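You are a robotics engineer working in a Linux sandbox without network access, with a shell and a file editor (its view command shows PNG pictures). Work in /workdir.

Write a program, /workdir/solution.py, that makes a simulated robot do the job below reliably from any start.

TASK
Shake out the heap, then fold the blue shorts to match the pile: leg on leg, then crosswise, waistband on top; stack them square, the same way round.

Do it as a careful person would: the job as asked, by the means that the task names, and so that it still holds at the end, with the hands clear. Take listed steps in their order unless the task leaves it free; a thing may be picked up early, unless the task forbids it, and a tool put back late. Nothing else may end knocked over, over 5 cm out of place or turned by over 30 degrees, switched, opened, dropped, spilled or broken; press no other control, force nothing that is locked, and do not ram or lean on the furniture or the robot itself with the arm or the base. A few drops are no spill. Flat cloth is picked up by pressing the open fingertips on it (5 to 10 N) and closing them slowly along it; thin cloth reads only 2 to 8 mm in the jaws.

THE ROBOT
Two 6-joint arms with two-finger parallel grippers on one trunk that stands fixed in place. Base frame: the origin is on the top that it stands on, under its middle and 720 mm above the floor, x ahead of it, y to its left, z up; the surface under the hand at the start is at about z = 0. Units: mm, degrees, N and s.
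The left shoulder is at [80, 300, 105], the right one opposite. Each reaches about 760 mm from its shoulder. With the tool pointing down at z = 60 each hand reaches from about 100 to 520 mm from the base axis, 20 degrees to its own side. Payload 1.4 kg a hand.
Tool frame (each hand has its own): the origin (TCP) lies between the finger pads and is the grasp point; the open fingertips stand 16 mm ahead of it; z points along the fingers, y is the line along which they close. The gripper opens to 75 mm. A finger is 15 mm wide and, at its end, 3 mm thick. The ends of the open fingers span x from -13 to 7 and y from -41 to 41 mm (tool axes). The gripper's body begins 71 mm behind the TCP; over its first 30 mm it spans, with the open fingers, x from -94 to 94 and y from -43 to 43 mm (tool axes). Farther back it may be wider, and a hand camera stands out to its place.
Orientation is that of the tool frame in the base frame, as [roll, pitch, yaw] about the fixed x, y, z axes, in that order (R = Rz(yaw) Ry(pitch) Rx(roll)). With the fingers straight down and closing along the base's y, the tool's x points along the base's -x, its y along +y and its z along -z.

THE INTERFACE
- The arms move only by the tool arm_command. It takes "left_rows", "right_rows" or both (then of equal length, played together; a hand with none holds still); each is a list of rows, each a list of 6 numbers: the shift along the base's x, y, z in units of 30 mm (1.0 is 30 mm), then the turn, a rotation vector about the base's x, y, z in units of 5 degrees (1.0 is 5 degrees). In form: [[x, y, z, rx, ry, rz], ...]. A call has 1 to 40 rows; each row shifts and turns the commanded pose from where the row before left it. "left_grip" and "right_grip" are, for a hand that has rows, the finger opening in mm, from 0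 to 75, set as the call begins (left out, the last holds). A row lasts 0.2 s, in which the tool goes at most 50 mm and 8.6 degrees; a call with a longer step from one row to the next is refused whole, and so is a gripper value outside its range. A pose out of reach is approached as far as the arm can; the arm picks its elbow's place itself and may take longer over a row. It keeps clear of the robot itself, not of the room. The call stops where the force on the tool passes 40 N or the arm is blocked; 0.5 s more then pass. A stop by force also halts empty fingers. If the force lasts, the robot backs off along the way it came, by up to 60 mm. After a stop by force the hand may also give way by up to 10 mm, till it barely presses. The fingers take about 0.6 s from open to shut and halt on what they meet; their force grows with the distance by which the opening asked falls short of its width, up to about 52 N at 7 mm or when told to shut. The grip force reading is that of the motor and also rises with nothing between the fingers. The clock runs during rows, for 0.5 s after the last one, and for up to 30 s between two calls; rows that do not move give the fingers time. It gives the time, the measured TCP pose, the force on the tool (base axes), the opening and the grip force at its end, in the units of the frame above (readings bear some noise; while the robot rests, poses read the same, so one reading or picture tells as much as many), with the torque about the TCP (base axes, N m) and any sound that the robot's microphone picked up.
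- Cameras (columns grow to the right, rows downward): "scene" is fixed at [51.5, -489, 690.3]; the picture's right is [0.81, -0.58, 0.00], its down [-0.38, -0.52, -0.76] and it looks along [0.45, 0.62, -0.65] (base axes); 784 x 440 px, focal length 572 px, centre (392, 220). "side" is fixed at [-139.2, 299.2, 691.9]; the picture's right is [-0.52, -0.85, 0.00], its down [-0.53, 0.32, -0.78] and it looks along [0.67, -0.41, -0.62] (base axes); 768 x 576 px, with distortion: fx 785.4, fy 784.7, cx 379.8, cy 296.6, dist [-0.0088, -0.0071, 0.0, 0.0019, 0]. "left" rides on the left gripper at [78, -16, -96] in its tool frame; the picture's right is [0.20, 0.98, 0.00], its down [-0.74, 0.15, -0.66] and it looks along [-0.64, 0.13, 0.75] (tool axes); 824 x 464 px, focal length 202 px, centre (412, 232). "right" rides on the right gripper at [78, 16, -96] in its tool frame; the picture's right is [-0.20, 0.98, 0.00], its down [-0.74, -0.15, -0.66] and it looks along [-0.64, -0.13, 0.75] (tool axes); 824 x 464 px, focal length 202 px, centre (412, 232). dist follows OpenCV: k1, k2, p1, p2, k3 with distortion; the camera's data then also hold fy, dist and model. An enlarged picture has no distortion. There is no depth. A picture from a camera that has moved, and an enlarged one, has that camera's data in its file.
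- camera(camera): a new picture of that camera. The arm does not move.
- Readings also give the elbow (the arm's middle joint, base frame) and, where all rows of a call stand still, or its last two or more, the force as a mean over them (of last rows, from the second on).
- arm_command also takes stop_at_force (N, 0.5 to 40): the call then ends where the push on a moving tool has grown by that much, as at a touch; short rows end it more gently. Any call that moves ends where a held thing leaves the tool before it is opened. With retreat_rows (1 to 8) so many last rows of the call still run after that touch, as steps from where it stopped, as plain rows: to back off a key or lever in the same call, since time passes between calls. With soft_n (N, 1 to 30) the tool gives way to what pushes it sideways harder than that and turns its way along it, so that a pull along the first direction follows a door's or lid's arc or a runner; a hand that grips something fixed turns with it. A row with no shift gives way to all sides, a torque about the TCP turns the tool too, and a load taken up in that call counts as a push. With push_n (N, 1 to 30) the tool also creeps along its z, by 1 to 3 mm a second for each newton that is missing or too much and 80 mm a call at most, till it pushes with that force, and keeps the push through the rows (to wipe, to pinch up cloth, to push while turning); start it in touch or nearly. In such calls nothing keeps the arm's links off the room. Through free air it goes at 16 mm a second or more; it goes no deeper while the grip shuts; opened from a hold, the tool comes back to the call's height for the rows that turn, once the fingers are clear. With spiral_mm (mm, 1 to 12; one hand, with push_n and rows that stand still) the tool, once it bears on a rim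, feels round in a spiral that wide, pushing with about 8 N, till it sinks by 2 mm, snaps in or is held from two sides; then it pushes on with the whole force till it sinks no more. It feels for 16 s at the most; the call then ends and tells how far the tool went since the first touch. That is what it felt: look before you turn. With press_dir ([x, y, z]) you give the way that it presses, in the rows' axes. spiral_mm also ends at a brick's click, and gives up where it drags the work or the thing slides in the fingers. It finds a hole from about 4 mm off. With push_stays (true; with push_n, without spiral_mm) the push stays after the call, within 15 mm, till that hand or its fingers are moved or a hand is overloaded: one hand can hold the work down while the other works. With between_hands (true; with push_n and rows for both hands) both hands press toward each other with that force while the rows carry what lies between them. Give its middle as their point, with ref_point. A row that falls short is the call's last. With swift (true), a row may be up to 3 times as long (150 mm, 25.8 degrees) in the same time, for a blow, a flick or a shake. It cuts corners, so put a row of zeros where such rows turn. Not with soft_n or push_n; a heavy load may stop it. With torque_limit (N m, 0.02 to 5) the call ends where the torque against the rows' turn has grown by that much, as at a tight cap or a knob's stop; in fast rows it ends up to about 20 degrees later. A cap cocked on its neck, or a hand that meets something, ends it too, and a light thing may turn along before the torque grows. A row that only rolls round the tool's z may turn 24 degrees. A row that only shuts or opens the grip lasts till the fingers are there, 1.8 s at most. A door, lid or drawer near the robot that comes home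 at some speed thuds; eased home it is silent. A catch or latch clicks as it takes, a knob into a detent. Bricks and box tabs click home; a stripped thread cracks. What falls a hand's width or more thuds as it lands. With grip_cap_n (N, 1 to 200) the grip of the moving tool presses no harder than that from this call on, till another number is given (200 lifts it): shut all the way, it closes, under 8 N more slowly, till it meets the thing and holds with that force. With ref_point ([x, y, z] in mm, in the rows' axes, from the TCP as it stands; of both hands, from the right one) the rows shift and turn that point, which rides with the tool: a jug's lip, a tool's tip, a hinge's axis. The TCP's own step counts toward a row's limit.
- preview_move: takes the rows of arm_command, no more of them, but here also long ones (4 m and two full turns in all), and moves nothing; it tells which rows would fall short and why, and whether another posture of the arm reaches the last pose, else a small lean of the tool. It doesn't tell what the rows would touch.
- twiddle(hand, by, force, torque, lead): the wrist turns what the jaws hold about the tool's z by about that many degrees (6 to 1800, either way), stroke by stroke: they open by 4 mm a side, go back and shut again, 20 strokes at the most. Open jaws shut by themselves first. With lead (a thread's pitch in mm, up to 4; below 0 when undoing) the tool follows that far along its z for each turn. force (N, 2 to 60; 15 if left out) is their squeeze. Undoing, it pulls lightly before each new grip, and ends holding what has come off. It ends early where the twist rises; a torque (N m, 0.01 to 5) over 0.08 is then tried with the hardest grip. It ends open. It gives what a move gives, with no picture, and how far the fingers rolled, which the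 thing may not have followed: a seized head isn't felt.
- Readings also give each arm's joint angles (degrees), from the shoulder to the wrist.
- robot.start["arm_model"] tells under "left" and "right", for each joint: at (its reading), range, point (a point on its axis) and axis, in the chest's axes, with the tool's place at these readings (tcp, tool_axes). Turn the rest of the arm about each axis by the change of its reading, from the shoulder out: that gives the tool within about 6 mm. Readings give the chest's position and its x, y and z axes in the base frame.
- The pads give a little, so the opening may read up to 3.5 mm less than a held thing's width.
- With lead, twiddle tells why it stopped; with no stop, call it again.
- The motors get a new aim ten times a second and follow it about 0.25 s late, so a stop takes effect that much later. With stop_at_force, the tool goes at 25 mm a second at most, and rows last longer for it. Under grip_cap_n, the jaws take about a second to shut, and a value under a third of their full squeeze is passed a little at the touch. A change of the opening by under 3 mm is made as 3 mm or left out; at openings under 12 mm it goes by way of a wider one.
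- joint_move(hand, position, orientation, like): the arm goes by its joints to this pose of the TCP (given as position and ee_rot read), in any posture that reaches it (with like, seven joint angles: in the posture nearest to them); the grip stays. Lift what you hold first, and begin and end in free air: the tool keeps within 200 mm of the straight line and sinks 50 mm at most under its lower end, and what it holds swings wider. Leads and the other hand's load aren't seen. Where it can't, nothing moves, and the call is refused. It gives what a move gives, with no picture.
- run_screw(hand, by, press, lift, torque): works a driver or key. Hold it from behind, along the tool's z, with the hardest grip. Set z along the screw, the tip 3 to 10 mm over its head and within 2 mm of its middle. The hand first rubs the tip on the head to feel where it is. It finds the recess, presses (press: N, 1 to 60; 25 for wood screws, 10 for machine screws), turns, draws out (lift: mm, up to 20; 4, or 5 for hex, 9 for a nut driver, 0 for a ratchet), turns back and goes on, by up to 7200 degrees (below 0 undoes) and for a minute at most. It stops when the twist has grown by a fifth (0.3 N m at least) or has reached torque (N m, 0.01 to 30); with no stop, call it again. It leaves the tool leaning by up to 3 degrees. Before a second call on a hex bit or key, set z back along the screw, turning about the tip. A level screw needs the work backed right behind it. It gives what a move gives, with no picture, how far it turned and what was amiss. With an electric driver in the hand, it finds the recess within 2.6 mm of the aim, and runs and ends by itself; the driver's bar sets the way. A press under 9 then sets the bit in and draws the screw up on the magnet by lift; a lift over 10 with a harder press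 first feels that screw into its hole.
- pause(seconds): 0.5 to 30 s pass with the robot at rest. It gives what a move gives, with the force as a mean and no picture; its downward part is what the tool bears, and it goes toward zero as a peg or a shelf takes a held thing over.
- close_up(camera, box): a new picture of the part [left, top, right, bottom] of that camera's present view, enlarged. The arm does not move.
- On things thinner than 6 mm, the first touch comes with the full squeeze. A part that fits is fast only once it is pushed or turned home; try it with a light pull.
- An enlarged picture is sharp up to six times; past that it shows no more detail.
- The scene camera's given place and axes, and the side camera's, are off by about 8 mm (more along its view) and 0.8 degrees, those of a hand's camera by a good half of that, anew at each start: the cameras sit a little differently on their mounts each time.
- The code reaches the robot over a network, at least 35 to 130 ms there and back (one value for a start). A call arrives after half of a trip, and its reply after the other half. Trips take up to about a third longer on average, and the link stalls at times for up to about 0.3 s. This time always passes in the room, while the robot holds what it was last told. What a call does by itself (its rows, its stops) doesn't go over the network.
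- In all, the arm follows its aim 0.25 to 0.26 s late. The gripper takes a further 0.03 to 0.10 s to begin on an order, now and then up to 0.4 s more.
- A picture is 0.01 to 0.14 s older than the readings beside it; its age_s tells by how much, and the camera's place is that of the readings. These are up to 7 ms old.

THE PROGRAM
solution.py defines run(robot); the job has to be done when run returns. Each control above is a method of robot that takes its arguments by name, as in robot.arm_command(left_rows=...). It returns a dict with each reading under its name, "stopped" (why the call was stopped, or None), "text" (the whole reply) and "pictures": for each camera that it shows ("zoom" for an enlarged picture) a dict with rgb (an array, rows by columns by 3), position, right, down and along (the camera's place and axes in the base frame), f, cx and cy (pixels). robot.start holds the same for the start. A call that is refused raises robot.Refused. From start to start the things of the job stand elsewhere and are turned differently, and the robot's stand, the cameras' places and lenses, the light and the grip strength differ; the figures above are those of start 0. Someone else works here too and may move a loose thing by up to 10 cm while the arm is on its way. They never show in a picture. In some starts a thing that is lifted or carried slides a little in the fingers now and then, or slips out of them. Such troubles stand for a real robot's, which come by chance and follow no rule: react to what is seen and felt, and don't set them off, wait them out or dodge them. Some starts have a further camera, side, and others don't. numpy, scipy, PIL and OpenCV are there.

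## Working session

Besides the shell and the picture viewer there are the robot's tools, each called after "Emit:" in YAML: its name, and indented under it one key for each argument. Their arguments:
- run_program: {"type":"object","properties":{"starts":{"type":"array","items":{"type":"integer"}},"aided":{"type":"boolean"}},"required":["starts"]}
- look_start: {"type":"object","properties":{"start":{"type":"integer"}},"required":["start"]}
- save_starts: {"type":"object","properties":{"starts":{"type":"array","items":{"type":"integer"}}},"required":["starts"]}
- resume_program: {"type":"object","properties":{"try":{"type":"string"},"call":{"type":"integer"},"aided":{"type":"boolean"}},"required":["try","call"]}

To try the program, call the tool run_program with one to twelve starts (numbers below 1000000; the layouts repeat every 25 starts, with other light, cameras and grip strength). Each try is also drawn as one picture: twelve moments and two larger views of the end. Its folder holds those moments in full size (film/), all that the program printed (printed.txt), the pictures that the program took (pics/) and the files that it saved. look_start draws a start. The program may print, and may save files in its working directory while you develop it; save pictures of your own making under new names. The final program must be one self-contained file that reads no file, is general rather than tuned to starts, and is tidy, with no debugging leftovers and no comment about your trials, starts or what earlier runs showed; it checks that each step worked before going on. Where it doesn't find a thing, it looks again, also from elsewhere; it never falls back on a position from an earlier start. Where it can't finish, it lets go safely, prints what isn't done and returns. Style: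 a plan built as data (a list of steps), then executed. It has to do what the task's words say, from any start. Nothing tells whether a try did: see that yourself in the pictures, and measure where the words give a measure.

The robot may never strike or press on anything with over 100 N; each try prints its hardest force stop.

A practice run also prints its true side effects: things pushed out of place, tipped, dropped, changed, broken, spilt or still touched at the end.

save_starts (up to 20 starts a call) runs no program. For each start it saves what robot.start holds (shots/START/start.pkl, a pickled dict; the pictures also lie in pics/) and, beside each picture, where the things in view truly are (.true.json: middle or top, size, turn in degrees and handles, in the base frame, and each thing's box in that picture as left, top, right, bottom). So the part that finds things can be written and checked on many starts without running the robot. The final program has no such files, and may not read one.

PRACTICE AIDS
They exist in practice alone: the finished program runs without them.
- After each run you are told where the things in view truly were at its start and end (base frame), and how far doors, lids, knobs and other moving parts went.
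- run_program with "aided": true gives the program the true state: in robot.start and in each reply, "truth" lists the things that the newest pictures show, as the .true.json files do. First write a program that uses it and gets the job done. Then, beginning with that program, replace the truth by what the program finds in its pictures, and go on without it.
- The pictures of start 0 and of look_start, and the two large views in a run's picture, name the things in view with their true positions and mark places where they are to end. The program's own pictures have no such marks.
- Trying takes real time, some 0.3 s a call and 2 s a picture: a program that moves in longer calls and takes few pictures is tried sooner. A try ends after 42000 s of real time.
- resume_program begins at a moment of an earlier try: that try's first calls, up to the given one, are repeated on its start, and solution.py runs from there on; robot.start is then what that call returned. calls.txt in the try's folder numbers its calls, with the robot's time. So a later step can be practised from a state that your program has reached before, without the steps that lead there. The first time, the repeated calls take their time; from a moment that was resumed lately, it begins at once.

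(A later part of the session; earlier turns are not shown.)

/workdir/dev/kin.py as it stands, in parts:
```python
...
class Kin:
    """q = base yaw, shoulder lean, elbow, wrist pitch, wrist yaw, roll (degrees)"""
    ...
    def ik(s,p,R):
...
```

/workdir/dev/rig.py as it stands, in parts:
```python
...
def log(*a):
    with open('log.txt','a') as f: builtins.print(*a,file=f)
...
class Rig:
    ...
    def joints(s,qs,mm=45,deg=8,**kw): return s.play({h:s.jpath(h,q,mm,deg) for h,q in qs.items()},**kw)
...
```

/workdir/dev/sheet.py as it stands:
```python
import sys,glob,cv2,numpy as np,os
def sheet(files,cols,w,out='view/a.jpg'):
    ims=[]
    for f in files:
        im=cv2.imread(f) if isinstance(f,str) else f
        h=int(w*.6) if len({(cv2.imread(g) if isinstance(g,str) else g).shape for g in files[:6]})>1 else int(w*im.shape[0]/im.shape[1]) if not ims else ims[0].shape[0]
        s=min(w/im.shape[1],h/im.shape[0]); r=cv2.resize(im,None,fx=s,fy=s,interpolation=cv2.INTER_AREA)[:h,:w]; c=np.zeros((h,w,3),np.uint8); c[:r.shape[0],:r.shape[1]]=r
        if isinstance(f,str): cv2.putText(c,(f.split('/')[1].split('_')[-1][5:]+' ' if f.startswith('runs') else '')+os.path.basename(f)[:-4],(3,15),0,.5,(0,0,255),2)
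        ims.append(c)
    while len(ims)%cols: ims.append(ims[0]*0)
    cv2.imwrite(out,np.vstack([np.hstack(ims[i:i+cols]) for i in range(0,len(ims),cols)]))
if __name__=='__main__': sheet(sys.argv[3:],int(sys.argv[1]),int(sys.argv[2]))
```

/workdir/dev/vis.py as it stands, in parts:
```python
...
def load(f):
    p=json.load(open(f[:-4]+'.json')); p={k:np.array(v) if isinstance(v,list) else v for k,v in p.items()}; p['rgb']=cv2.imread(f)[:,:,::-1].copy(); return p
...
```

View /workdir/view/a.jpg

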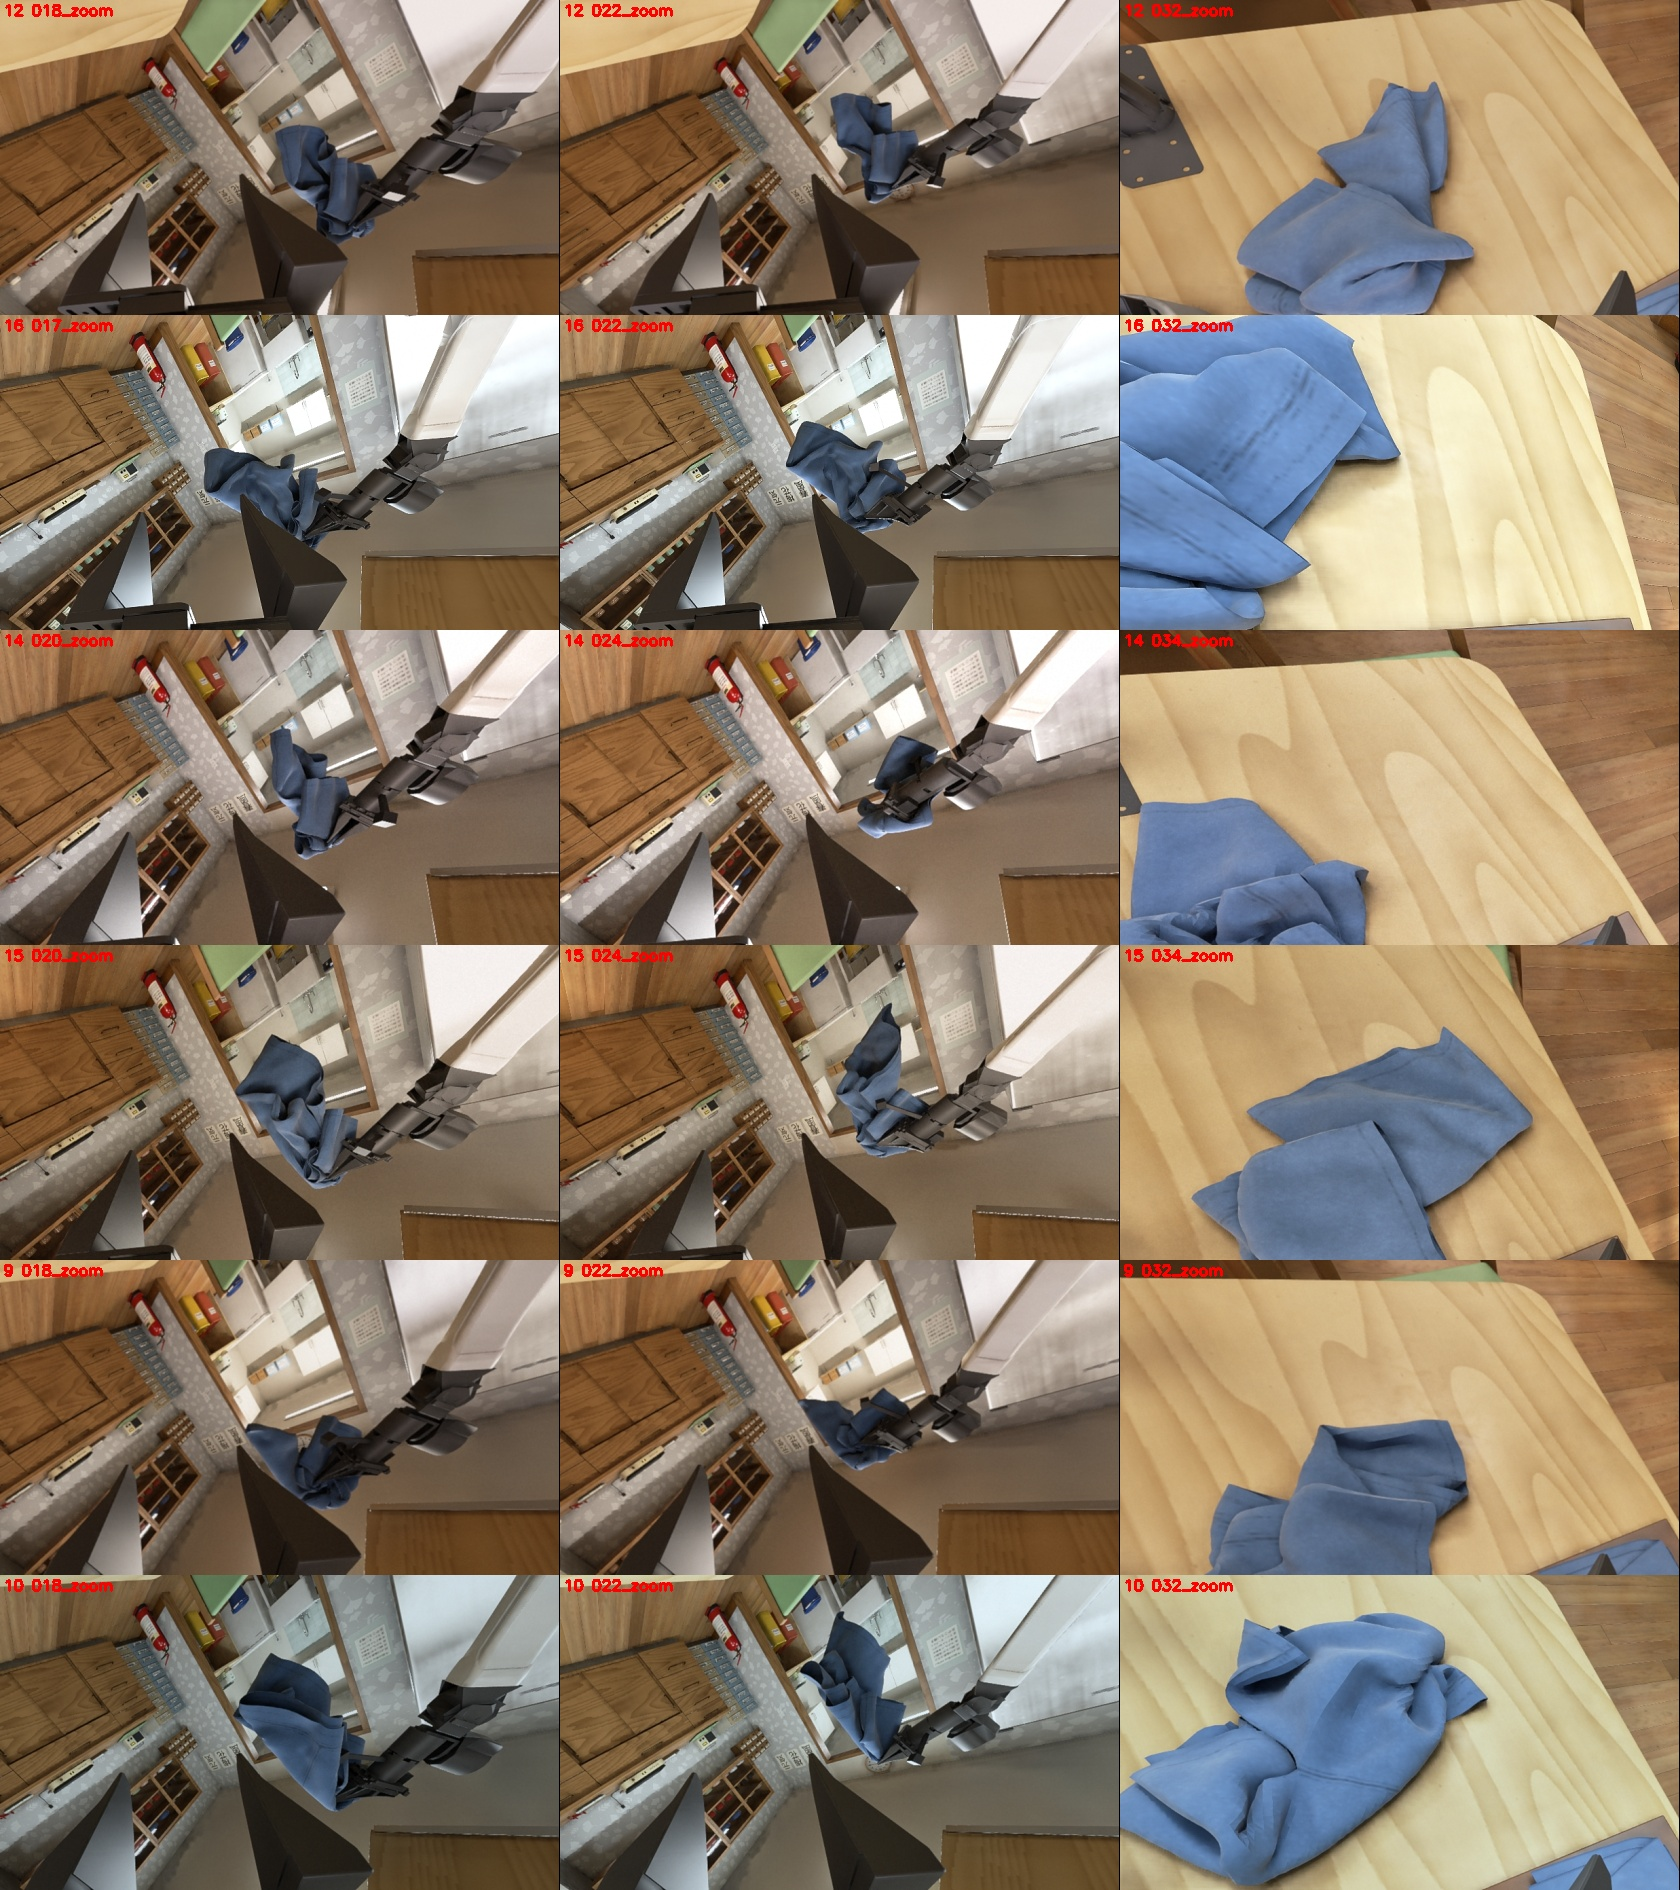

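```bash
cd /workdir && cat > dev/t.py <<'E'
import json,glob,numpy as np,cv2
for s in range(25):
    T={}
    for f in glob.glob(f'shots/{s}/pics/*.true.json'):
        for t in json.load(open(f))['things']:
            if t['name']=='folded shorts' and t['centre'][2]<25: continue
            T[t['name']]=t
    b=T.get('blue shorts'); p=T.get('folded shorts'); d=T.get('clothes board')
    o=[]
    for c in('left','right'):
        im=cv2.imread(f'shots/{s}/pics/000_{c}.png').astype(float); v=np.log((im[...,0]+8)/(im[...,2]+8))
        o+=[round(np.median(v[v>.25]),2) if (v>.25).sum()>500 else None,round(np.median(v[330:460,330:500]),2),round(np.median(v[v<-.15]),2)]
    print(s,b and (b['centre'][:2],b['own_corners'][3][:2]),p and (p['centre'][:2],p['yaw']),d and (d['centre'][:2],d['yaw']),*o)
E
python3 dev/t.py; sed -n 1,40p runs/006_start12/log.txt
```

```text
0 ([412.0, 127.0], [314.0, 117.0]) ([438.0, -299.0], 93.0) ([443.0, -302.0], 92.0) 0.47 -0.16 -0.43 0.36 -0.22 -0.46
1 ([326.0, 227.0], [229.0, 239.0]) ([329.0, -240.0], 92.0) ([333.0, -244.0], 91.0) 0.54 -0.12 -0.42 0.47 -0.09 -0.5
2 ([334.0, 230.0], [239.0, 205.0]) ([357.0, -284.0], 90.0) ([361.0, -287.0], 89.0) 0.44 -0.19 -0.52 0.36 -0.2 -0.58
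3 ([431.0, 189.0], [345.0, 141.0]) ([391.0, -302.0], 87.0) ([395.0, -306.0], 85.0) 0.55 -0.09 -0.35 0.53 -0.07 -0.37
4 ([409.0, 94.0], [313.0, 77.0]) ([433.0, -359.0], 89.0) ([437.0, -363.0], 88.0) 0.51 -0.1 -0.46 0.49 -0.17 -0.4
5 ([441.0, 187.0], [344.0, 171.0]) ([404.0, -276.0], 93.0) ([408.0, -280.0], 92.0) 0.39 -0.27 -0.52 0.31 -0.25 -0.59
6 ([399.0, 113.0], [301.0, 111.0]) ([441.0, -354.0], 97.0) ([446.0, -358.0], 96.0) 0.48 -0.14 -0.49 0.39 -0.13 -0.45
7 ([342.0, 94.0], [256.0, 47.0]) ([338.0, -361.0], 94.0) ([342.0, -365.0], 92.0) 0.57 -0.09 -0.44 0.52 -0.02 -0.4
8 ([417.0, 89.0], [325.0, 53.0]) ([443.0, -360.0], 95.0) ([448.0, -363.0], 94.0) 0.48 -0.1 -0.44 0.45 -0.07 -0.39
9 ([402.0, 141.0], [305.0, 152.0]) ([449.0, -299.0], 91.0) ([453.0, -303.0], 90.0) 0.42 -0.31 -0.51 0.37 -0.26 -0.5
10 ([437.0, 148.0], [339.0, 153.0]) ([450.0, -295.0], 93.0) ([454.0, -298.0], 92.0) 0.5 -0.1 -0.42 0.57 -0.05 -0.34
11 ([462.0, 167.0], [377.0, 117.0]) ([388.0, -271.0], 94.0) ([393.0, -274.0], 93.0) 0.48 -0.21 -0.48 0.39 -0.2 -0.52
12 ([421.0, 96.0], [332.0, 55.0]) ([447.0, -342.0], 94.0) ([451.0, -345.0], 92.0) 0.4 -0.22 -0.53 0.38 -0.15 -0.51
13 ([255.0, 246.0], [199.0, 165.0]) ([510.0, -101.0], 138.0) ([515.0, -100.0], 137.0) 0.39 -0.2 -0.61 0.38 -0.15 -0.41
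14 ([396.0, 134.0], [320.0, 72.0]) ([346.0, -314.0], 92.0) ([350.0, -318.0], 90.0) 0.46 -0.28 -0.5 0.42 -0.15 -0.49
15 ([388.0, 185.0], [300.0, 142.0]) ([334.0, -343.0], 92.0) ([339.0, -347.0], 90.0) 0.41 -0.23 -0.51 0.33 -0.21 -0.54
16 ([384.0, 216.0], [288.0, 196.0]) ([394.0, -256.0], 95.0) ([399.0, -259.0], 93.0) 0.61 -0.1 -0.37 0.52 -0.08 -0.38
17 ([395.0, 225.0], [298.0, 210.0]) ([387.0, -245.0], 88.0) ([391.0, -248.0], 87.0) 0.46 -0.28 -0.45 0.49 -0.05 -0.44
18 ([425.0, 208.0], [333.0, 174.0]) ([349.0, -272.0], 94.0) ([353.0, -276.0], 93.0) 0.46 -0.29 -0.49 0.37 -0.18 -0.53
19 ([337.0, 128.0], [239.0, 137.0]) ([338.0, -340.0], 87.0) ([341.0, -344.0], 86.0) 0.55 -0.12 -0.42 0.45 -0.09 -0.42
20 ([472.0, 200.0], [378.0, 172.0]) ([394.0, -249.0], 89.0) ([398.0, -253.0], 88.0) 0.52 -0.1 -0.35 0.47 -0.06 -0.41
21 ([369.0, 210.0], [276.0, 178.0]) ([300.0, -274.0], 91.0) ([304.0, -278.0], 90.0) 0.53 -0.17 -0.44 0.4 -0.15 -0.49
22 ([293.0, -215.0], [201.0, -181.0]) None None None 0.02 -0.54 0.44 -0.04 -0.65
23 ([423.0, 211.0], [347.0, 150.0]) ([439.0, -284.0], 90.0) ([443.0, -288.0], 89.0) 0.47 -0.18 -0.42 0.41 -0.11 -0.47
24 ([443.0, 165.0], [349.0, 137.0]) ([383.0, -287.0], 90.0) ([387.0, -291.0], 89.0) 0.64 0.06 -0.33 0.56 0.03 -0.37
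#1 t=1.1 real=3 {'swift': True} grip None  []
     left cmd [362.8 300.  254.1] err [ 2.3 -6.   9.9] [-1.1 -2.8 -0. ] F [-3.2, -1.0, 2.2] w 75.0 0.1
     right cmd [ 362.8 -300.   254.1] err [-6.1  3.7 18.1] [ 1.  -2.8  0.1] F [-1.7, -0.2, 3.9] w 75.0 0.0
#2 t=3.2 real=9 {'swift': True} grip None  []
     left cmd [414.8 294.7 408.2] err [-1.2 -0.7 -7.7] [ 3.4 -0.8 -0.5] F [-1.4, -1.4, -0.7] w 75.0 0.1
     right cmd [ 414.8 -294.7  408.2] err [-5.1  1.5 -7.1] [-3.   0.5  0.7] F [-1.8, 1.4, -2.1] w 75.0 0.1
# 3 shot right None [([[467.0, 92.0, 1.0], [442.0, 219.0, 1.0], [338.0, 205.0, 5.0], [332.0, 55.0, 2.0]], [391.0, 168.0, 1.0], 0.18)]
# 4 shot right [184, 74, 364, 176] [([[467.0, 92.0, 1.0], [442.0, 219.0, 1.0], [338.0, 205.0, 5.0], [332.0, 55.0, 2.0]], [391.0, 168.0, 1.0], 0.18)]
variant 70 90 6 None
#5 t=5.7 real=18 {'swift': True} grip None  []
     left cmd [359.2  67.6 200. ] err [-7.4 -7.7  6.7] [-3.6  1.5  2.7] F [-0.7, -0.4, 0.0] w 75.0 0.0
     right cmd [ 348.6 -201.2  379.2] err [ 2.1 -3.2 -2.3] [ 0.1  2.4 -2. ] F [-0.4, -0.4, 2.5] w 75.0 0.0
orient left [359.2  67.6  16. ] 114.7343025290525 (-2, 0)
#6 t=8.1 real=38 {} grip 70  []
     left cmd [359.8  67.8  66. ] err [-1.6  0.7 10.2] [-0.2 -1.1 -2.8] F [-0.6, -0.5, 1.8] w 70.0 0.0
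#7 t=9.3 real=85 {} grip None  []
     left cmd [359.8  67.8  16. ] err [ 0.4 -2.8 17.7] [-0.6 -1.3 -1.1] F [-1.2, -0.5, 4.2] w 70.0 0.2
#8 t=10.9 real=169 {'push_n': 6, 'press_dir': [0, 0, -1]} grip None  []
     left cmd [359.8  67.8  16. ] err [ 0.9 -3.9 14.7] [-1.  -1.4 -1.1] F [-0.6, 0.6, 5.2] w 70.0 0.0
#9 t=13.9 real=343 {'push_n': 6, 'press_dir': [0, 0, -1]} grip 0  []
     left cmd [359.8  67.8  16. ] err [ 0.1 -5.1 12.4] [-1.5 -1.1 -1.1] F [-1.0, 0.7, 8.2] w 13.2 49.9
# 10 shot left None [([[468.0, 92.0, 1.0], [406.0, 223.0, 5.0], [322.0, 179.0, 7.0], [334.0, 54.0, 2.0]], [385.0, 163.0, 2.0], 0.17)]
#11 t=15.3 real=416 {} grip None  []
     left cmd [359.8  67.8  66. ] err [ -1.4  -3.9 -10.2] [-0.6  0.3 -1.1] F [-1.8, 0.1, -0.7] w 12.0 44.6
#12 t=18.0 real=532 {'swift': True} grip None  []
     left cmd [400. 200. 730.] err [ 16.2  -8.2 -34.2] [ 2.1  7.3 -0.7] F [-0.5, -0.8, -2.5] w 10.0 33.4
#13 t=21.3 real=647 {'swift': True} grip None  []
     left cmd [400. 200. 730.] err [ 6.1 -5.5 -8. ] [ 0.8  1.2 -0.5] F [-1.4, -0.3, -3.8] w 9.6 32.9
# 14 shot right None [([[438.0, 225.0, 429.0], [382.0, 223.0, 555.0], [464.0, 183.0, 623.0], [476.0, 121.0, 691.0]], [447.0, 213.0, 651.0], 0.09)]
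# 15 shot right [215, 0, 815, 337] [([[462.0, 219.0, 422.0], [403.0, 228.0, 548.0], [469.0, 183.0, 621.0], [480.0, 121.0, 688.0]], [452.0, 213.0, 648.0], 0.08)]
# 16 shot scene None [([[515.0, 238.0, 421.0], [397.0, 227.0, 550.0], [466.0, 182.0, 620.0], [477.0, 120.0, 687.0]], [450.0, 213.0, 647.0], 0.1)]
#17 t=23.3 real=708 {'swift': True} grip None  []
     left cmd [470. 330. 690.] err [ 11.8   4.3 -18.3] [0.3 3.4 0.9] F [-0.1, -0.8, -2.8] w 8.6 48.1
# 18 shot right None [([[536.0, 371.0, 330.0], [467.0, 343.0, 494.0], [546.0, 317.0, 569.0], [566.0, 277.0, 647.0]], [524.0, 349.0, 587.0], 0.09)]
# 19 shot right [202, 0, 802, 337] [([[553.0, 438.0, 334.0], [477.0, 341.0, 491.0], [545.0, 317.0, 569.0], [560.0, 275.0, 646.0]], [526.0, 351.0, 587.0], 0.11)]
# 20 shot scene None [([[550.0, 470.0, 339.0], [479.0, 344.0, 491.0], [547.0, 319.0, 569.0], [563.0, 277.0, 645.0]], [529.0, 354.0, 587.0], 0.12)]
#21 t=27.5 real=835 {'swift': True} grip None  []
     left cmd [130. -60.  40.] err [ 2.4 13.2  5.4] [ 2.  -0.2  0.5] F [0.6, 2.5, 4.9] w 7.6 42.0
#22 t=28.9 real=868 {} grip 75  []
     left cmd [130. -60.  40.] err [ 4.8  1.7 -1.4] [ 0.1 -0.8  0.4] F [-0.5, -0.1, 0.8] w 74.8 0.0
```

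```bash
mkdir -p /workdir/src && cd /workdir && cat > src/a_head.py <<'E'
"""Shake out a heap of shorts, fold them like those on the pile and stack them there.

Lengths are in mm and angles in degrees, in the robot's base frame. Hands are numbered:
0 is the left one and 1 the right one.
"""
import itertools
import re
from dataclasses import dataclass, replace

import cv2
import numpy as np
from scipy.spatial.transform import Rotation

HANDS = ("left", "right")
UP = np.array([0.0, 0.0, 1.0])


class Trouble(Exception):
    """A step did not work."""


def unit(v):
    v = np.asarray(v, float)
    return v / np.maximum(np.linalg.norm(v, axis=-1, keepdims=True), 1e-9)


def norm(v):
    return np.linalg.norm(v, axis=-1)


def wrap(angle):
    return (angle + 180) % 360 - 180


def heading(v):
    return np.degrees(np.arctan2(v[..., 1], v[..., 0]))


def along(angle):
    return np.stack([np.cos(np.radians(angle)), np.sin(np.radians(angle))], -1)


def at(point, z):
    return np.array([point[0], point[1], z], float)


def spin(axis, angle):
    """Rotation matrices about the x (0), y (1) or z (2) axis."""
    c, s = np.cos(np.radians(angle)), np.sin(np.radians(angle))
    i, j = (axis + 1) % 3, (axis + 2) % 3
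    turn = np.zeros(np.shape(angle) + (3, 3))
    turn[..., axis, axis] = 1
    turn[..., i, i] = turn[..., j, j] = c
    turn[..., j, i], turn[..., i, j] = s, -s
    return turn


E
cat > src/b_arms.py <<'E'
# ---------------------------------------------------------------------------- the arms' geometry

BASES = np.array([[60.0, 300.0, 105.0], [60.0, -300.0, 105.0]])
JOINT_LOW = np.array([-145.0, -84.0, 30.0, -85.0, -85.0, -115.0])
JOINT_HIGH = np.array([145.0, 114.0, 170.0, 85.0, 85.0, 115.0])
JOINT_SPRING = np.radians([50.0, 50.0, 50.0, 7.0, 7.0, 7.0]) * 1000  # N mm a degree
FINGERTIP = 16.0
# Balls that wrap an arm: twelve along its links, then those of the hand in tool axes.
HAND_BALLS = np.array([[[-40, 30, -75], [-40, -30, -75], [-25, 30, -35], [-25, -30, -35],
                        [0, 30, 5], [0, -30, 5], [25, -8 * side, -90], [78, -16 * side, -96],
                        [-75, 0, -90]] for side in (1, -1)], float)
BALL_RADII = np.array([45, 45, 35, 35, 45, 35, 35, 35, 40, 35, 35, 35,
                       35, 35, 20, 20, 10, 10, 12, 22, 20], float)


def skeleton(q):
    """Fingertip places, tool axes and ball centres for joint angles of shape (..., 2, 6)."""
    axes = spin(2, q[..., 0])
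    shoulder = BASES + 20 * axes[..., 0]
    elbow = shoulder + 264 * (axes @ spin(1, q[..., 1]))[..., 2]
    wrist = elbow + 252.25 * (axes @ spin(1, q[..., 1] + q[..., 2] - 13.76))[..., 2]
    axes = axes @ spin(1, q[..., 1:4].sum(-1))
    knuckle = wrist + 74 * axes[..., 2]
    motor = knuckle - 50 * axes[..., 0]
    axes = axes @ spin(0, q[..., 4]) @ spin(2, q[..., 5])
    tcp = knuckle + 166.2 * axes[..., 2] + 43.95 * axes[..., 0]
    links = [0 * tcp + BASES - 70 * UP]
    links += [shoulder + (elbow - shoulder) * t for t in (0, 1 / 3, 2 / 3)]
    links += [elbow + (wrist - elbow) * t for t in (0, 0.25, 0.5, 0.75, 1)]
    links += [knuckle, motor, knuckle + 50 * axes[..., 2]]
    hand = tcp[..., None, :] + HAND_BALLS @ np.swapaxes(axes, -1, -2)
    return tcp + FINGERTIP * axes[..., 2], axes, np.concatenate([np.stack(links, -2), hand], -2)


def facing(axes):
    """The way a hand faces, away from its camera, once it is swung to point straight down."""
    return np.degrees(np.arctan2(-axes[..., 1, 0] - axes[..., 0, 1],
                                 axes[..., 1, 1] - axes[..., 0, 0]))


@dataclass
class Aim:
    """A place for the fingertips, and how the hand should stand there as far as it can."""
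    point: np.ndarray
    yaw: float             # the way it faces; the jaws close across that
    level: float = 0.0     # 1 where both fingertips have to be equally high
    lean: tuple = (0, 0)   # the level part of the way that the fingers point


class Planner:
    """Finds joint angles for both arms that keep clear of the robot, the table and the pile."""

    def __init__(self):
        self.bumps = []  # (middle, radius, height) of what stands on the table

    def misfit(self, q, aims, near):
        """What is wrong with postures (n, 2, 6): the faults, and what is only less good."""
        tips, axes, balls = skeleton(q)
        apart = norm(balls[:, 0, 3:, None] - balls[:, 1, None, 3:])
        apart -= BALL_RADII[3:, None] + BALL_RADII[3:]
        own = norm(balls[:, :, 9:, None] - balls[:, :, None, :4])
        own -= BALL_RADII[9:, None] + BALL_RADII[:4]
        pole = norm(balls[..., :2]) - BALL_RADII
        body = balls[:, :, -2:]
        height = body[..., 2] - BALL_RADII[-2:]
        for middle, radius, top in self.bumps:
            height = height - top * np.clip((radius + 60 - norm(body[..., :2] - middle)) / 60, 0, 1)
        hinges = [JOINT_LOW - q, q - JOINT_HIGH, 0.3 * (38 - apart.min(1)),
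                  0.3 * (38 - apart.min(2)), 0.3 * (38 - own.min(3)), 0.3 * (90 - pole),
                  0.5 * (16 - height)]
        faults = [np.maximum(h, 0).reshape(len(q), -1) for h in hinges]
        wishes = []
        for h in (0, 1):
            aim = aims.get(h)
            wishes.append((q[:, h] - near[h]) * (0.01 if aim else 0.1))
            if aim:
                faults += [tips[:, h] - aim.point, 40 * aim.level * axes[:, h, 2:, 1]]
                wishes += [2.5 * (axes[:, h, :, 2] - unit(at(aim.lean, -1))),
                           3.0 * (along(facing(axes[:, h])) - along(aim.yaw))]
        return np.hstack(faults), np.hstack(wishes)

    def solve(self, q, aims, near=None, rounds=8):
        """The best posture for the aims, from q on; a hand with no aim stays at near."""
        near = q if near is None else near
        probes = np.vstack([np.zeros(12), 0.02 * np.eye(12)]).reshape(13, 2, 6)
        for _ in range(rounds):
            r = np.hstack(self.misfit(q + probes, aims, near))
            slope = (r[1:] - r[0]) / 0.02
            steps = [np.linalg.solve(slope @ slope.T + d * np.eye(12), -slope @ r[0])
                     for d in (0.001, 0.005, 0.03, 0.3, 5.0)]
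            trials = q + np.reshape(steps, (-1, 2, 6))
            mend = np.linalg.solve(slope @ slope.T + 0.3 * np.eye(12), slope)
            mended = trials - (np.hstack(self.misfit(trials, aims, near)) @ mend.T).reshape(-1, 2, 6)
            trials = np.concatenate([trials, mended, [q]])
            costs = (np.hstack(self.misfit(trials, aims, near)) ** 2).sum(1)
            q = trials[costs.argmin()]
            if costs[-1] - costs.min() < 0.003:
                break
        return q

    def cost(self, q, aims):
        faults, wishes = self.misfit(q[None], aims, q)
        return (faults ** 2).sum(), (wishes ** 2).sum()

    def afresh(self, q, aims):
        """Like solve, but whatever way the aimed hands stand now."""
        guess = q.copy()
        for h, aim in aims.items():
            out = aim.point - BASES[h]
            far = np.clip(norm(out[:2]), 200, 600)
            roll = np.clip(wrap(heading(out) - aim.yaw), -110, 110)
            guess[h] = [heading(out), far / 6 - 25, 130 - far / 7, 70, 0, roll]
        return self.solve(guess, aims, rounds=25)


# ---------------------------------------------------------------------------- moving the arms

def eased(length, step):
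    """Fractions of a way, one for each row, that start and end gently."""
    count = int(np.ceil(1.3 * length / step)) + 1
    t = np.arange(1, count + 1) / count
    return 0.4 * t + 0.6 * t * t * (3 - 2 * t)


class Arms:
    """Plays joint paths as rows, and makes up for the give in the joints."""

    def __init__(self, robot):
        self.robot, self.reading, self.planner = robot, robot.start, Planner()
        self.q = self.measured()      # where the arms are meant to be
        self.bias = np.zeros((2, 6))  # what is added to that in the commands

    def measured(self):
        angles = np.array([self.reading[name + "_joint angles"] for name in HANDS])
        return JOINT_MAP(angles)

    def tips(self):
        return skeleton(self.measured())[0]

    def holds(self, h):
        return 0.8 < self.reading[HANDS[h] + "_grip_width"] < 40

    def aim(self, h):
        tips, axes, _ = skeleton(self.q)
        return Aim(tips[h], facing(axes[h]))

    @staticmethod
    def rows(path):
        tips, axes, _ = skeleton(np.array(path))
        shifts = np.diff(tips - FINGERTIP * axes[..., 2], axis=0)
        turns = Rotation.from_matrix((axes[1:] @ np.swapaxes(axes[:-1], -1, -2)).reshape(-1, 3, 3))
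        return np.dstack([shifts / 30, turns.as_rotvec(degrees=True).reshape(-1, 2, 3) / 5])

    @staticmethod
    def size(rows):
        """How long rows are, 1 being the longest plain row."""
        return np.maximum(norm(rows[..., :3]) / 1.63, norm(rows[..., 3:]) / 1.68).max(-1)

    def play(self, path, grips=None, bias=None, swift=False, **options):
        """Goes through the postures, one a row, while the bias fades to the one given."""
        bias = self.bias if bias is None else bias
        sent = [self.q + self.bias]
        for i, q in enumerate(path):
            q, last = q + self.bias + (bias - self.bias) * (i + 1) / len(path), sent[-1]
            parts = int(self.size(self.rows([last, q]))[0] / (2.7 if swift else 0.9)) + 1
            sent += [last + (q - last) * (k + 1) / parts for k in range(parts)]
        self.q, self.bias = path[-1], bias
        while len(sent) > 1:
            rows = self.rows(sent[:41])
            call = {name + "_rows": rows[:, h].tolist() for h, name in enumerate(HANDS)}
            call.update({HANDS[h] + "_grip": width for h, width in (grips or {}).items()})
            if self.size(rows).max() > 1:
                call["swift"] = True
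            self.reading = self.robot.arm_command(**call, **options)
            if self.reading["stopped"]:
                self.q, self.bias = self.measured(), np.zeros((2, 6))
                raise Trouble(f"the arms were stopped ({self.reading['stopped']})")
            short = [int(n) for n in re.findall(r"row (\d+)", self.reading["text"])]
            sent = sent[max(1, min(short, default=len(rows))):]

    def wait(self, rows=1, grips=None, **options):
        self.play([self.q] * rows, grips, **options)

    def travel(self, goal, grips=None, clear=130):
        """Takes empty hands to a posture, keeping the fingertips high on the way."""
        start = self.q
        fine = [start + (goal - start) * t for t in np.linspace(0, 1, 21)]
        ends = skeleton(np.array([start, goal]))[0]
        path = []
        for t in eased(self.size(self.rows(fine)).sum(), 2.0)[:-1]:
            q = start + (goal - start) * t
            tips, axes, _ = skeleton(q)
            least = np.minimum(clear, (ends[..., 2] + 1.5 * norm((tips - ends)[..., :2])).min(0))
            aims = {h: Aim(at(tips[h], least[h]), facing(axes[h]), lean=axes[h, :2, 2])
                    for h in (0, 1) if tips[h, 2] < least[h] - 1}
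            path.append(self.planner.solve(q, aims))
        self.play(path + [goal], grips, np.zeros((2, 6)), swift=True)

    def route(self, stops, step, q=None):
        """Postures that take the fingertips straight from stop to stop, each {hand: Aim}."""
        q = near = self.q if q is None else q
        tips, axes, _ = skeleton(q)
        hands = list(stops[0])
        first = {h: replace(stops[0][h], point=tips[h], yaw=facing(axes[h])) for h in hands}
        table = np.array([[np.r_[s[h].point, s[h].yaw, s[h].level, s[h].lean] for h in hands]
                          for s in [first] + stops])
        table[..., 3] = np.unwrap(table[..., 3], period=360, axis=0)
        legs = np.diff(table, axis=0)
        marks = np.r_[0, np.cumsum((norm(legs[..., :3]) + abs(legs[..., 3])).max(1) + 1e-6)]
        path = []
        for mark in eased(marks[-1], step) * marks[-1]:
            row = np.apply_along_axis(lambda v: np.interp(mark, marks, v), 0, table)
            aims = {h: Aim(v[:3], v[3], v[4] ** 4, v[5:]) for h, v in zip(hands, row)}
            near = np.array([q[h] if h in aims else near[h] for h in (0, 1)])
            q = self.planner.solve(q, aims, near)
            path.append(q)
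        return path

    def carry(self, stops, step=40, grips=None, keep_bias=False):
        bias = self.bias.copy()
        if not keep_bias:
            bias[list(stops[0])] = 0
        self.play(self.route(stops, step), grips, bias, swift=step > 40)

    def settle(self, hands, within=2.5, tries=3):
        """Leads the commands on until the hands have got to where they are meant to be."""
        for _ in range(tries):
            lag = self.q - self.measured()
            off = norm(self.tips() - skeleton(self.q)[0]) + abs(lag[:, 3:5]).max(1)
            late = [h for h in hands if off[h] > within + 1]
            if not late:
                return
            bias = self.bias.copy()
            bias[late] = np.clip(bias + lag, -6, 6)[late]
            self.play([self.q], bias=bias)

    def press(self, aims, force):
        """Sets the fingertips down, leading each joint on by what gives a push straight down."""
        path = self.route([aims], 15)
        nudged = path[-1] + np.eye(6)[:, None, :] * 0.1
        rise = (skeleton(nudged)[0] - skeleton(path[-1])[0])[..., 2].T / np.radians(0.1)
        bias = self.bias.copy()
        bias[list(aims)] -= (force * rise / JOINT_SPRING)[list(aims)]
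        self.play(path + path[-1:], bias=bias)


E
cat > dev/t.py <<'E'
import sys,pickle; sys.path.insert(0,'dev')
from rig import *
for e in pickle.load(open('runs/005_start25/log.pkl','rb'))[:12:2]:
    r=e[2]
    for h in HANDS: print(Kin(h).ik(np.array(r[h+'_position']),Rot.from_euler('xyz',r[h+'_ee_rot'],degrees=True).as_matrix()),r[h+'_joint angles'])
print(r['text'])
E
python3 dev/t.py; grep -h "out of reach" -r runs/00[78]*/printed.txt runs/00[78]*/log.txt | head -5 | cut -c1-600
```

```text
[-0.3  0.7 75.1 79.5  0.6 -0.6] [0.3, 0.6, 0.0, 75.1, 79.5, 89.4, 0.6]
[ 0.3  0.3 74.1 81.2 -0.6  0.6] [0.2, 0.3, 0.0, 74.0, 81.2, 89.4, 0.6]
[ 23.8 -22.3  57.3  81.5  23.2 103.9] [-23.6, -22.2, 0.0, 57.1, 81.6, 66.9, -103.8]
[ -14.3  -18.2   48.8   82.2   -4.8 -107.5] [-14.4, -18.2, 0.0, 48.8, 82.3, 85.0, -107.5]
[ 23.3 -11.1  48.9  82.6  37.8  94.3] [-23.4, -11.1, 0.0, 48.9, 82.6, 52.1, -94.4]
[-22.7 -11.2  48.5  82.3 -36.5 -95.6] [-22.7, -11.1, 0.0, 48.3, 82.4, 53.5, -95.6]
[-23.3 -20.4  52.   82.8  -2.7 -85.6] [23.4, -20.4, 0.0, 52.0, 82.8, 92.9, 85.7]
[  3.2 -15.4  44.2  82.8  -1.4  86. ] [3.2, -15.5, 0.0, 44.3, 82.8, 88.6, 86.0]
[ 25.5   4.5  60.   82.6  51.  -92.2] [-25.5, 4.5, 0.0, 59.9, 82.7, 39.0, 92.2]
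[-25.8   5.   59.8  82.  -52.3  91.7] [-25.9, 4.9, 0.0, 59.9, 82.0, 37.7, 91.7]
[  65.3  -16.4   89.2   82.    37.1 -107.1] [-65.4, -16.3, 0.0, 89.1, 82.1, 52.9, 106.9]
[-69.4  -9.   78.6  82.5 -37.2 104.3] [-69.5, -9.0, 0.0, 78.7, 82.4, 52.7, 104.2]
time_s: 16.8
left_position: [286.3, 471.9, 329.6]
left_ee_rot: [-161.1, -40.3, -23.2]
left_wrist_force: [0.7, 1.6, 0.7]
left_moment: [0.01, -0.01, -0.04]
left_grip_width: 75.0
left_gripper_force: 0.1
left_joint angles: [-65.4, -16.3, 0.0, 89.1, 82.1, 52.9, 106.9]
left_elbow: [37.0, 251.0, 357.9]
right_position: [284.8, -516.5, 352.6]
right_ee_rot: [155.5, -39.3, 24.7]
right_wrist_force: [-0.2, -1.3, 1.5]
right_moment: [0.01, -0.04, 0.02]
right_grip_width: 75.0
right_gripper_force: 0.1
right_joint angles: [-69.5, -9.0, 0.0, 78.7, 82.4, 52.7, 104.2]
right_elbow: [52.9, -279.9, 366.0]
left joints allow a turn about the tool's z of: [240.0, 0.0]
right joints allow a turn about the tool's z of: [10.0, -70.0]
chest position: [0.1, 0.1, 105.0]
chest axes: [[1.0, 0.0, 0.0], [0.0, 1.0, 0.0], [0.0, 0.0, 1.0]]
#39 t=52.7 real=154 {} grip None  ["left hand out of reach, approached as far as the arm can: row 1 (row 1: the arm would meet the robot's body; short by 4.0 mm and 0.0 degrees)"]
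#40 t=53.5 real=155 {} grip None  ["left hand out of reach, approached as far as the arm can: row 1 (row 1: the arm would meet the robot's body; short by 28.0 mm and 2.0 degrees)"]
#41 t=54.2 real=157 {} grip None  ["left hand out of reach, approached as far as the arm can: row 1 (row 1: the arm would meet the robot's body; short by 37.0 mm and 2.0 degrees)"]
#49 t=60.4 real=171 {} grip None  ['left hand out of reach, approached as far as the arm can: row 4 (row 4: the arm would meet the other arm; short by 21.0 mm and 3.0 degrees)']
#50 t=61.1 real=173 {} grip None  ['left hand out of reach, approached as far as the arm can: row 1 (row 1: the arm would meet the other arm; short by 28.0 mm and 2.0 degrees)']
```

```bash
cd /workdir && python3 - <<'E'
import re
s=open('src/b_arms.py').read()
s=s.replace("""        return JOINT_MAP(angles)
""","""        angles = np.delete(angles, 2, axis=1) - [0, 0, 0, 0, 90, 0]
        return angles * [[-1, 1, 1, 1, -1, -1], [1, 1, 1, 1, 1, 1]]
""")
open('src/b_arms.py','w').write(s)
E
P=runs/005_start25/pics; python3 dev/sheet.py 3 620 $P/002_left.png $P/006_left.png $P/009_left.png $P/013_left.png $P/016_left.png $P/019_left.png $P/003_right.png $P/007_right.png $P/010_right.png $P/014_right.png $P/017_right.png $P/020_right.png
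```

```text
(no output)
```

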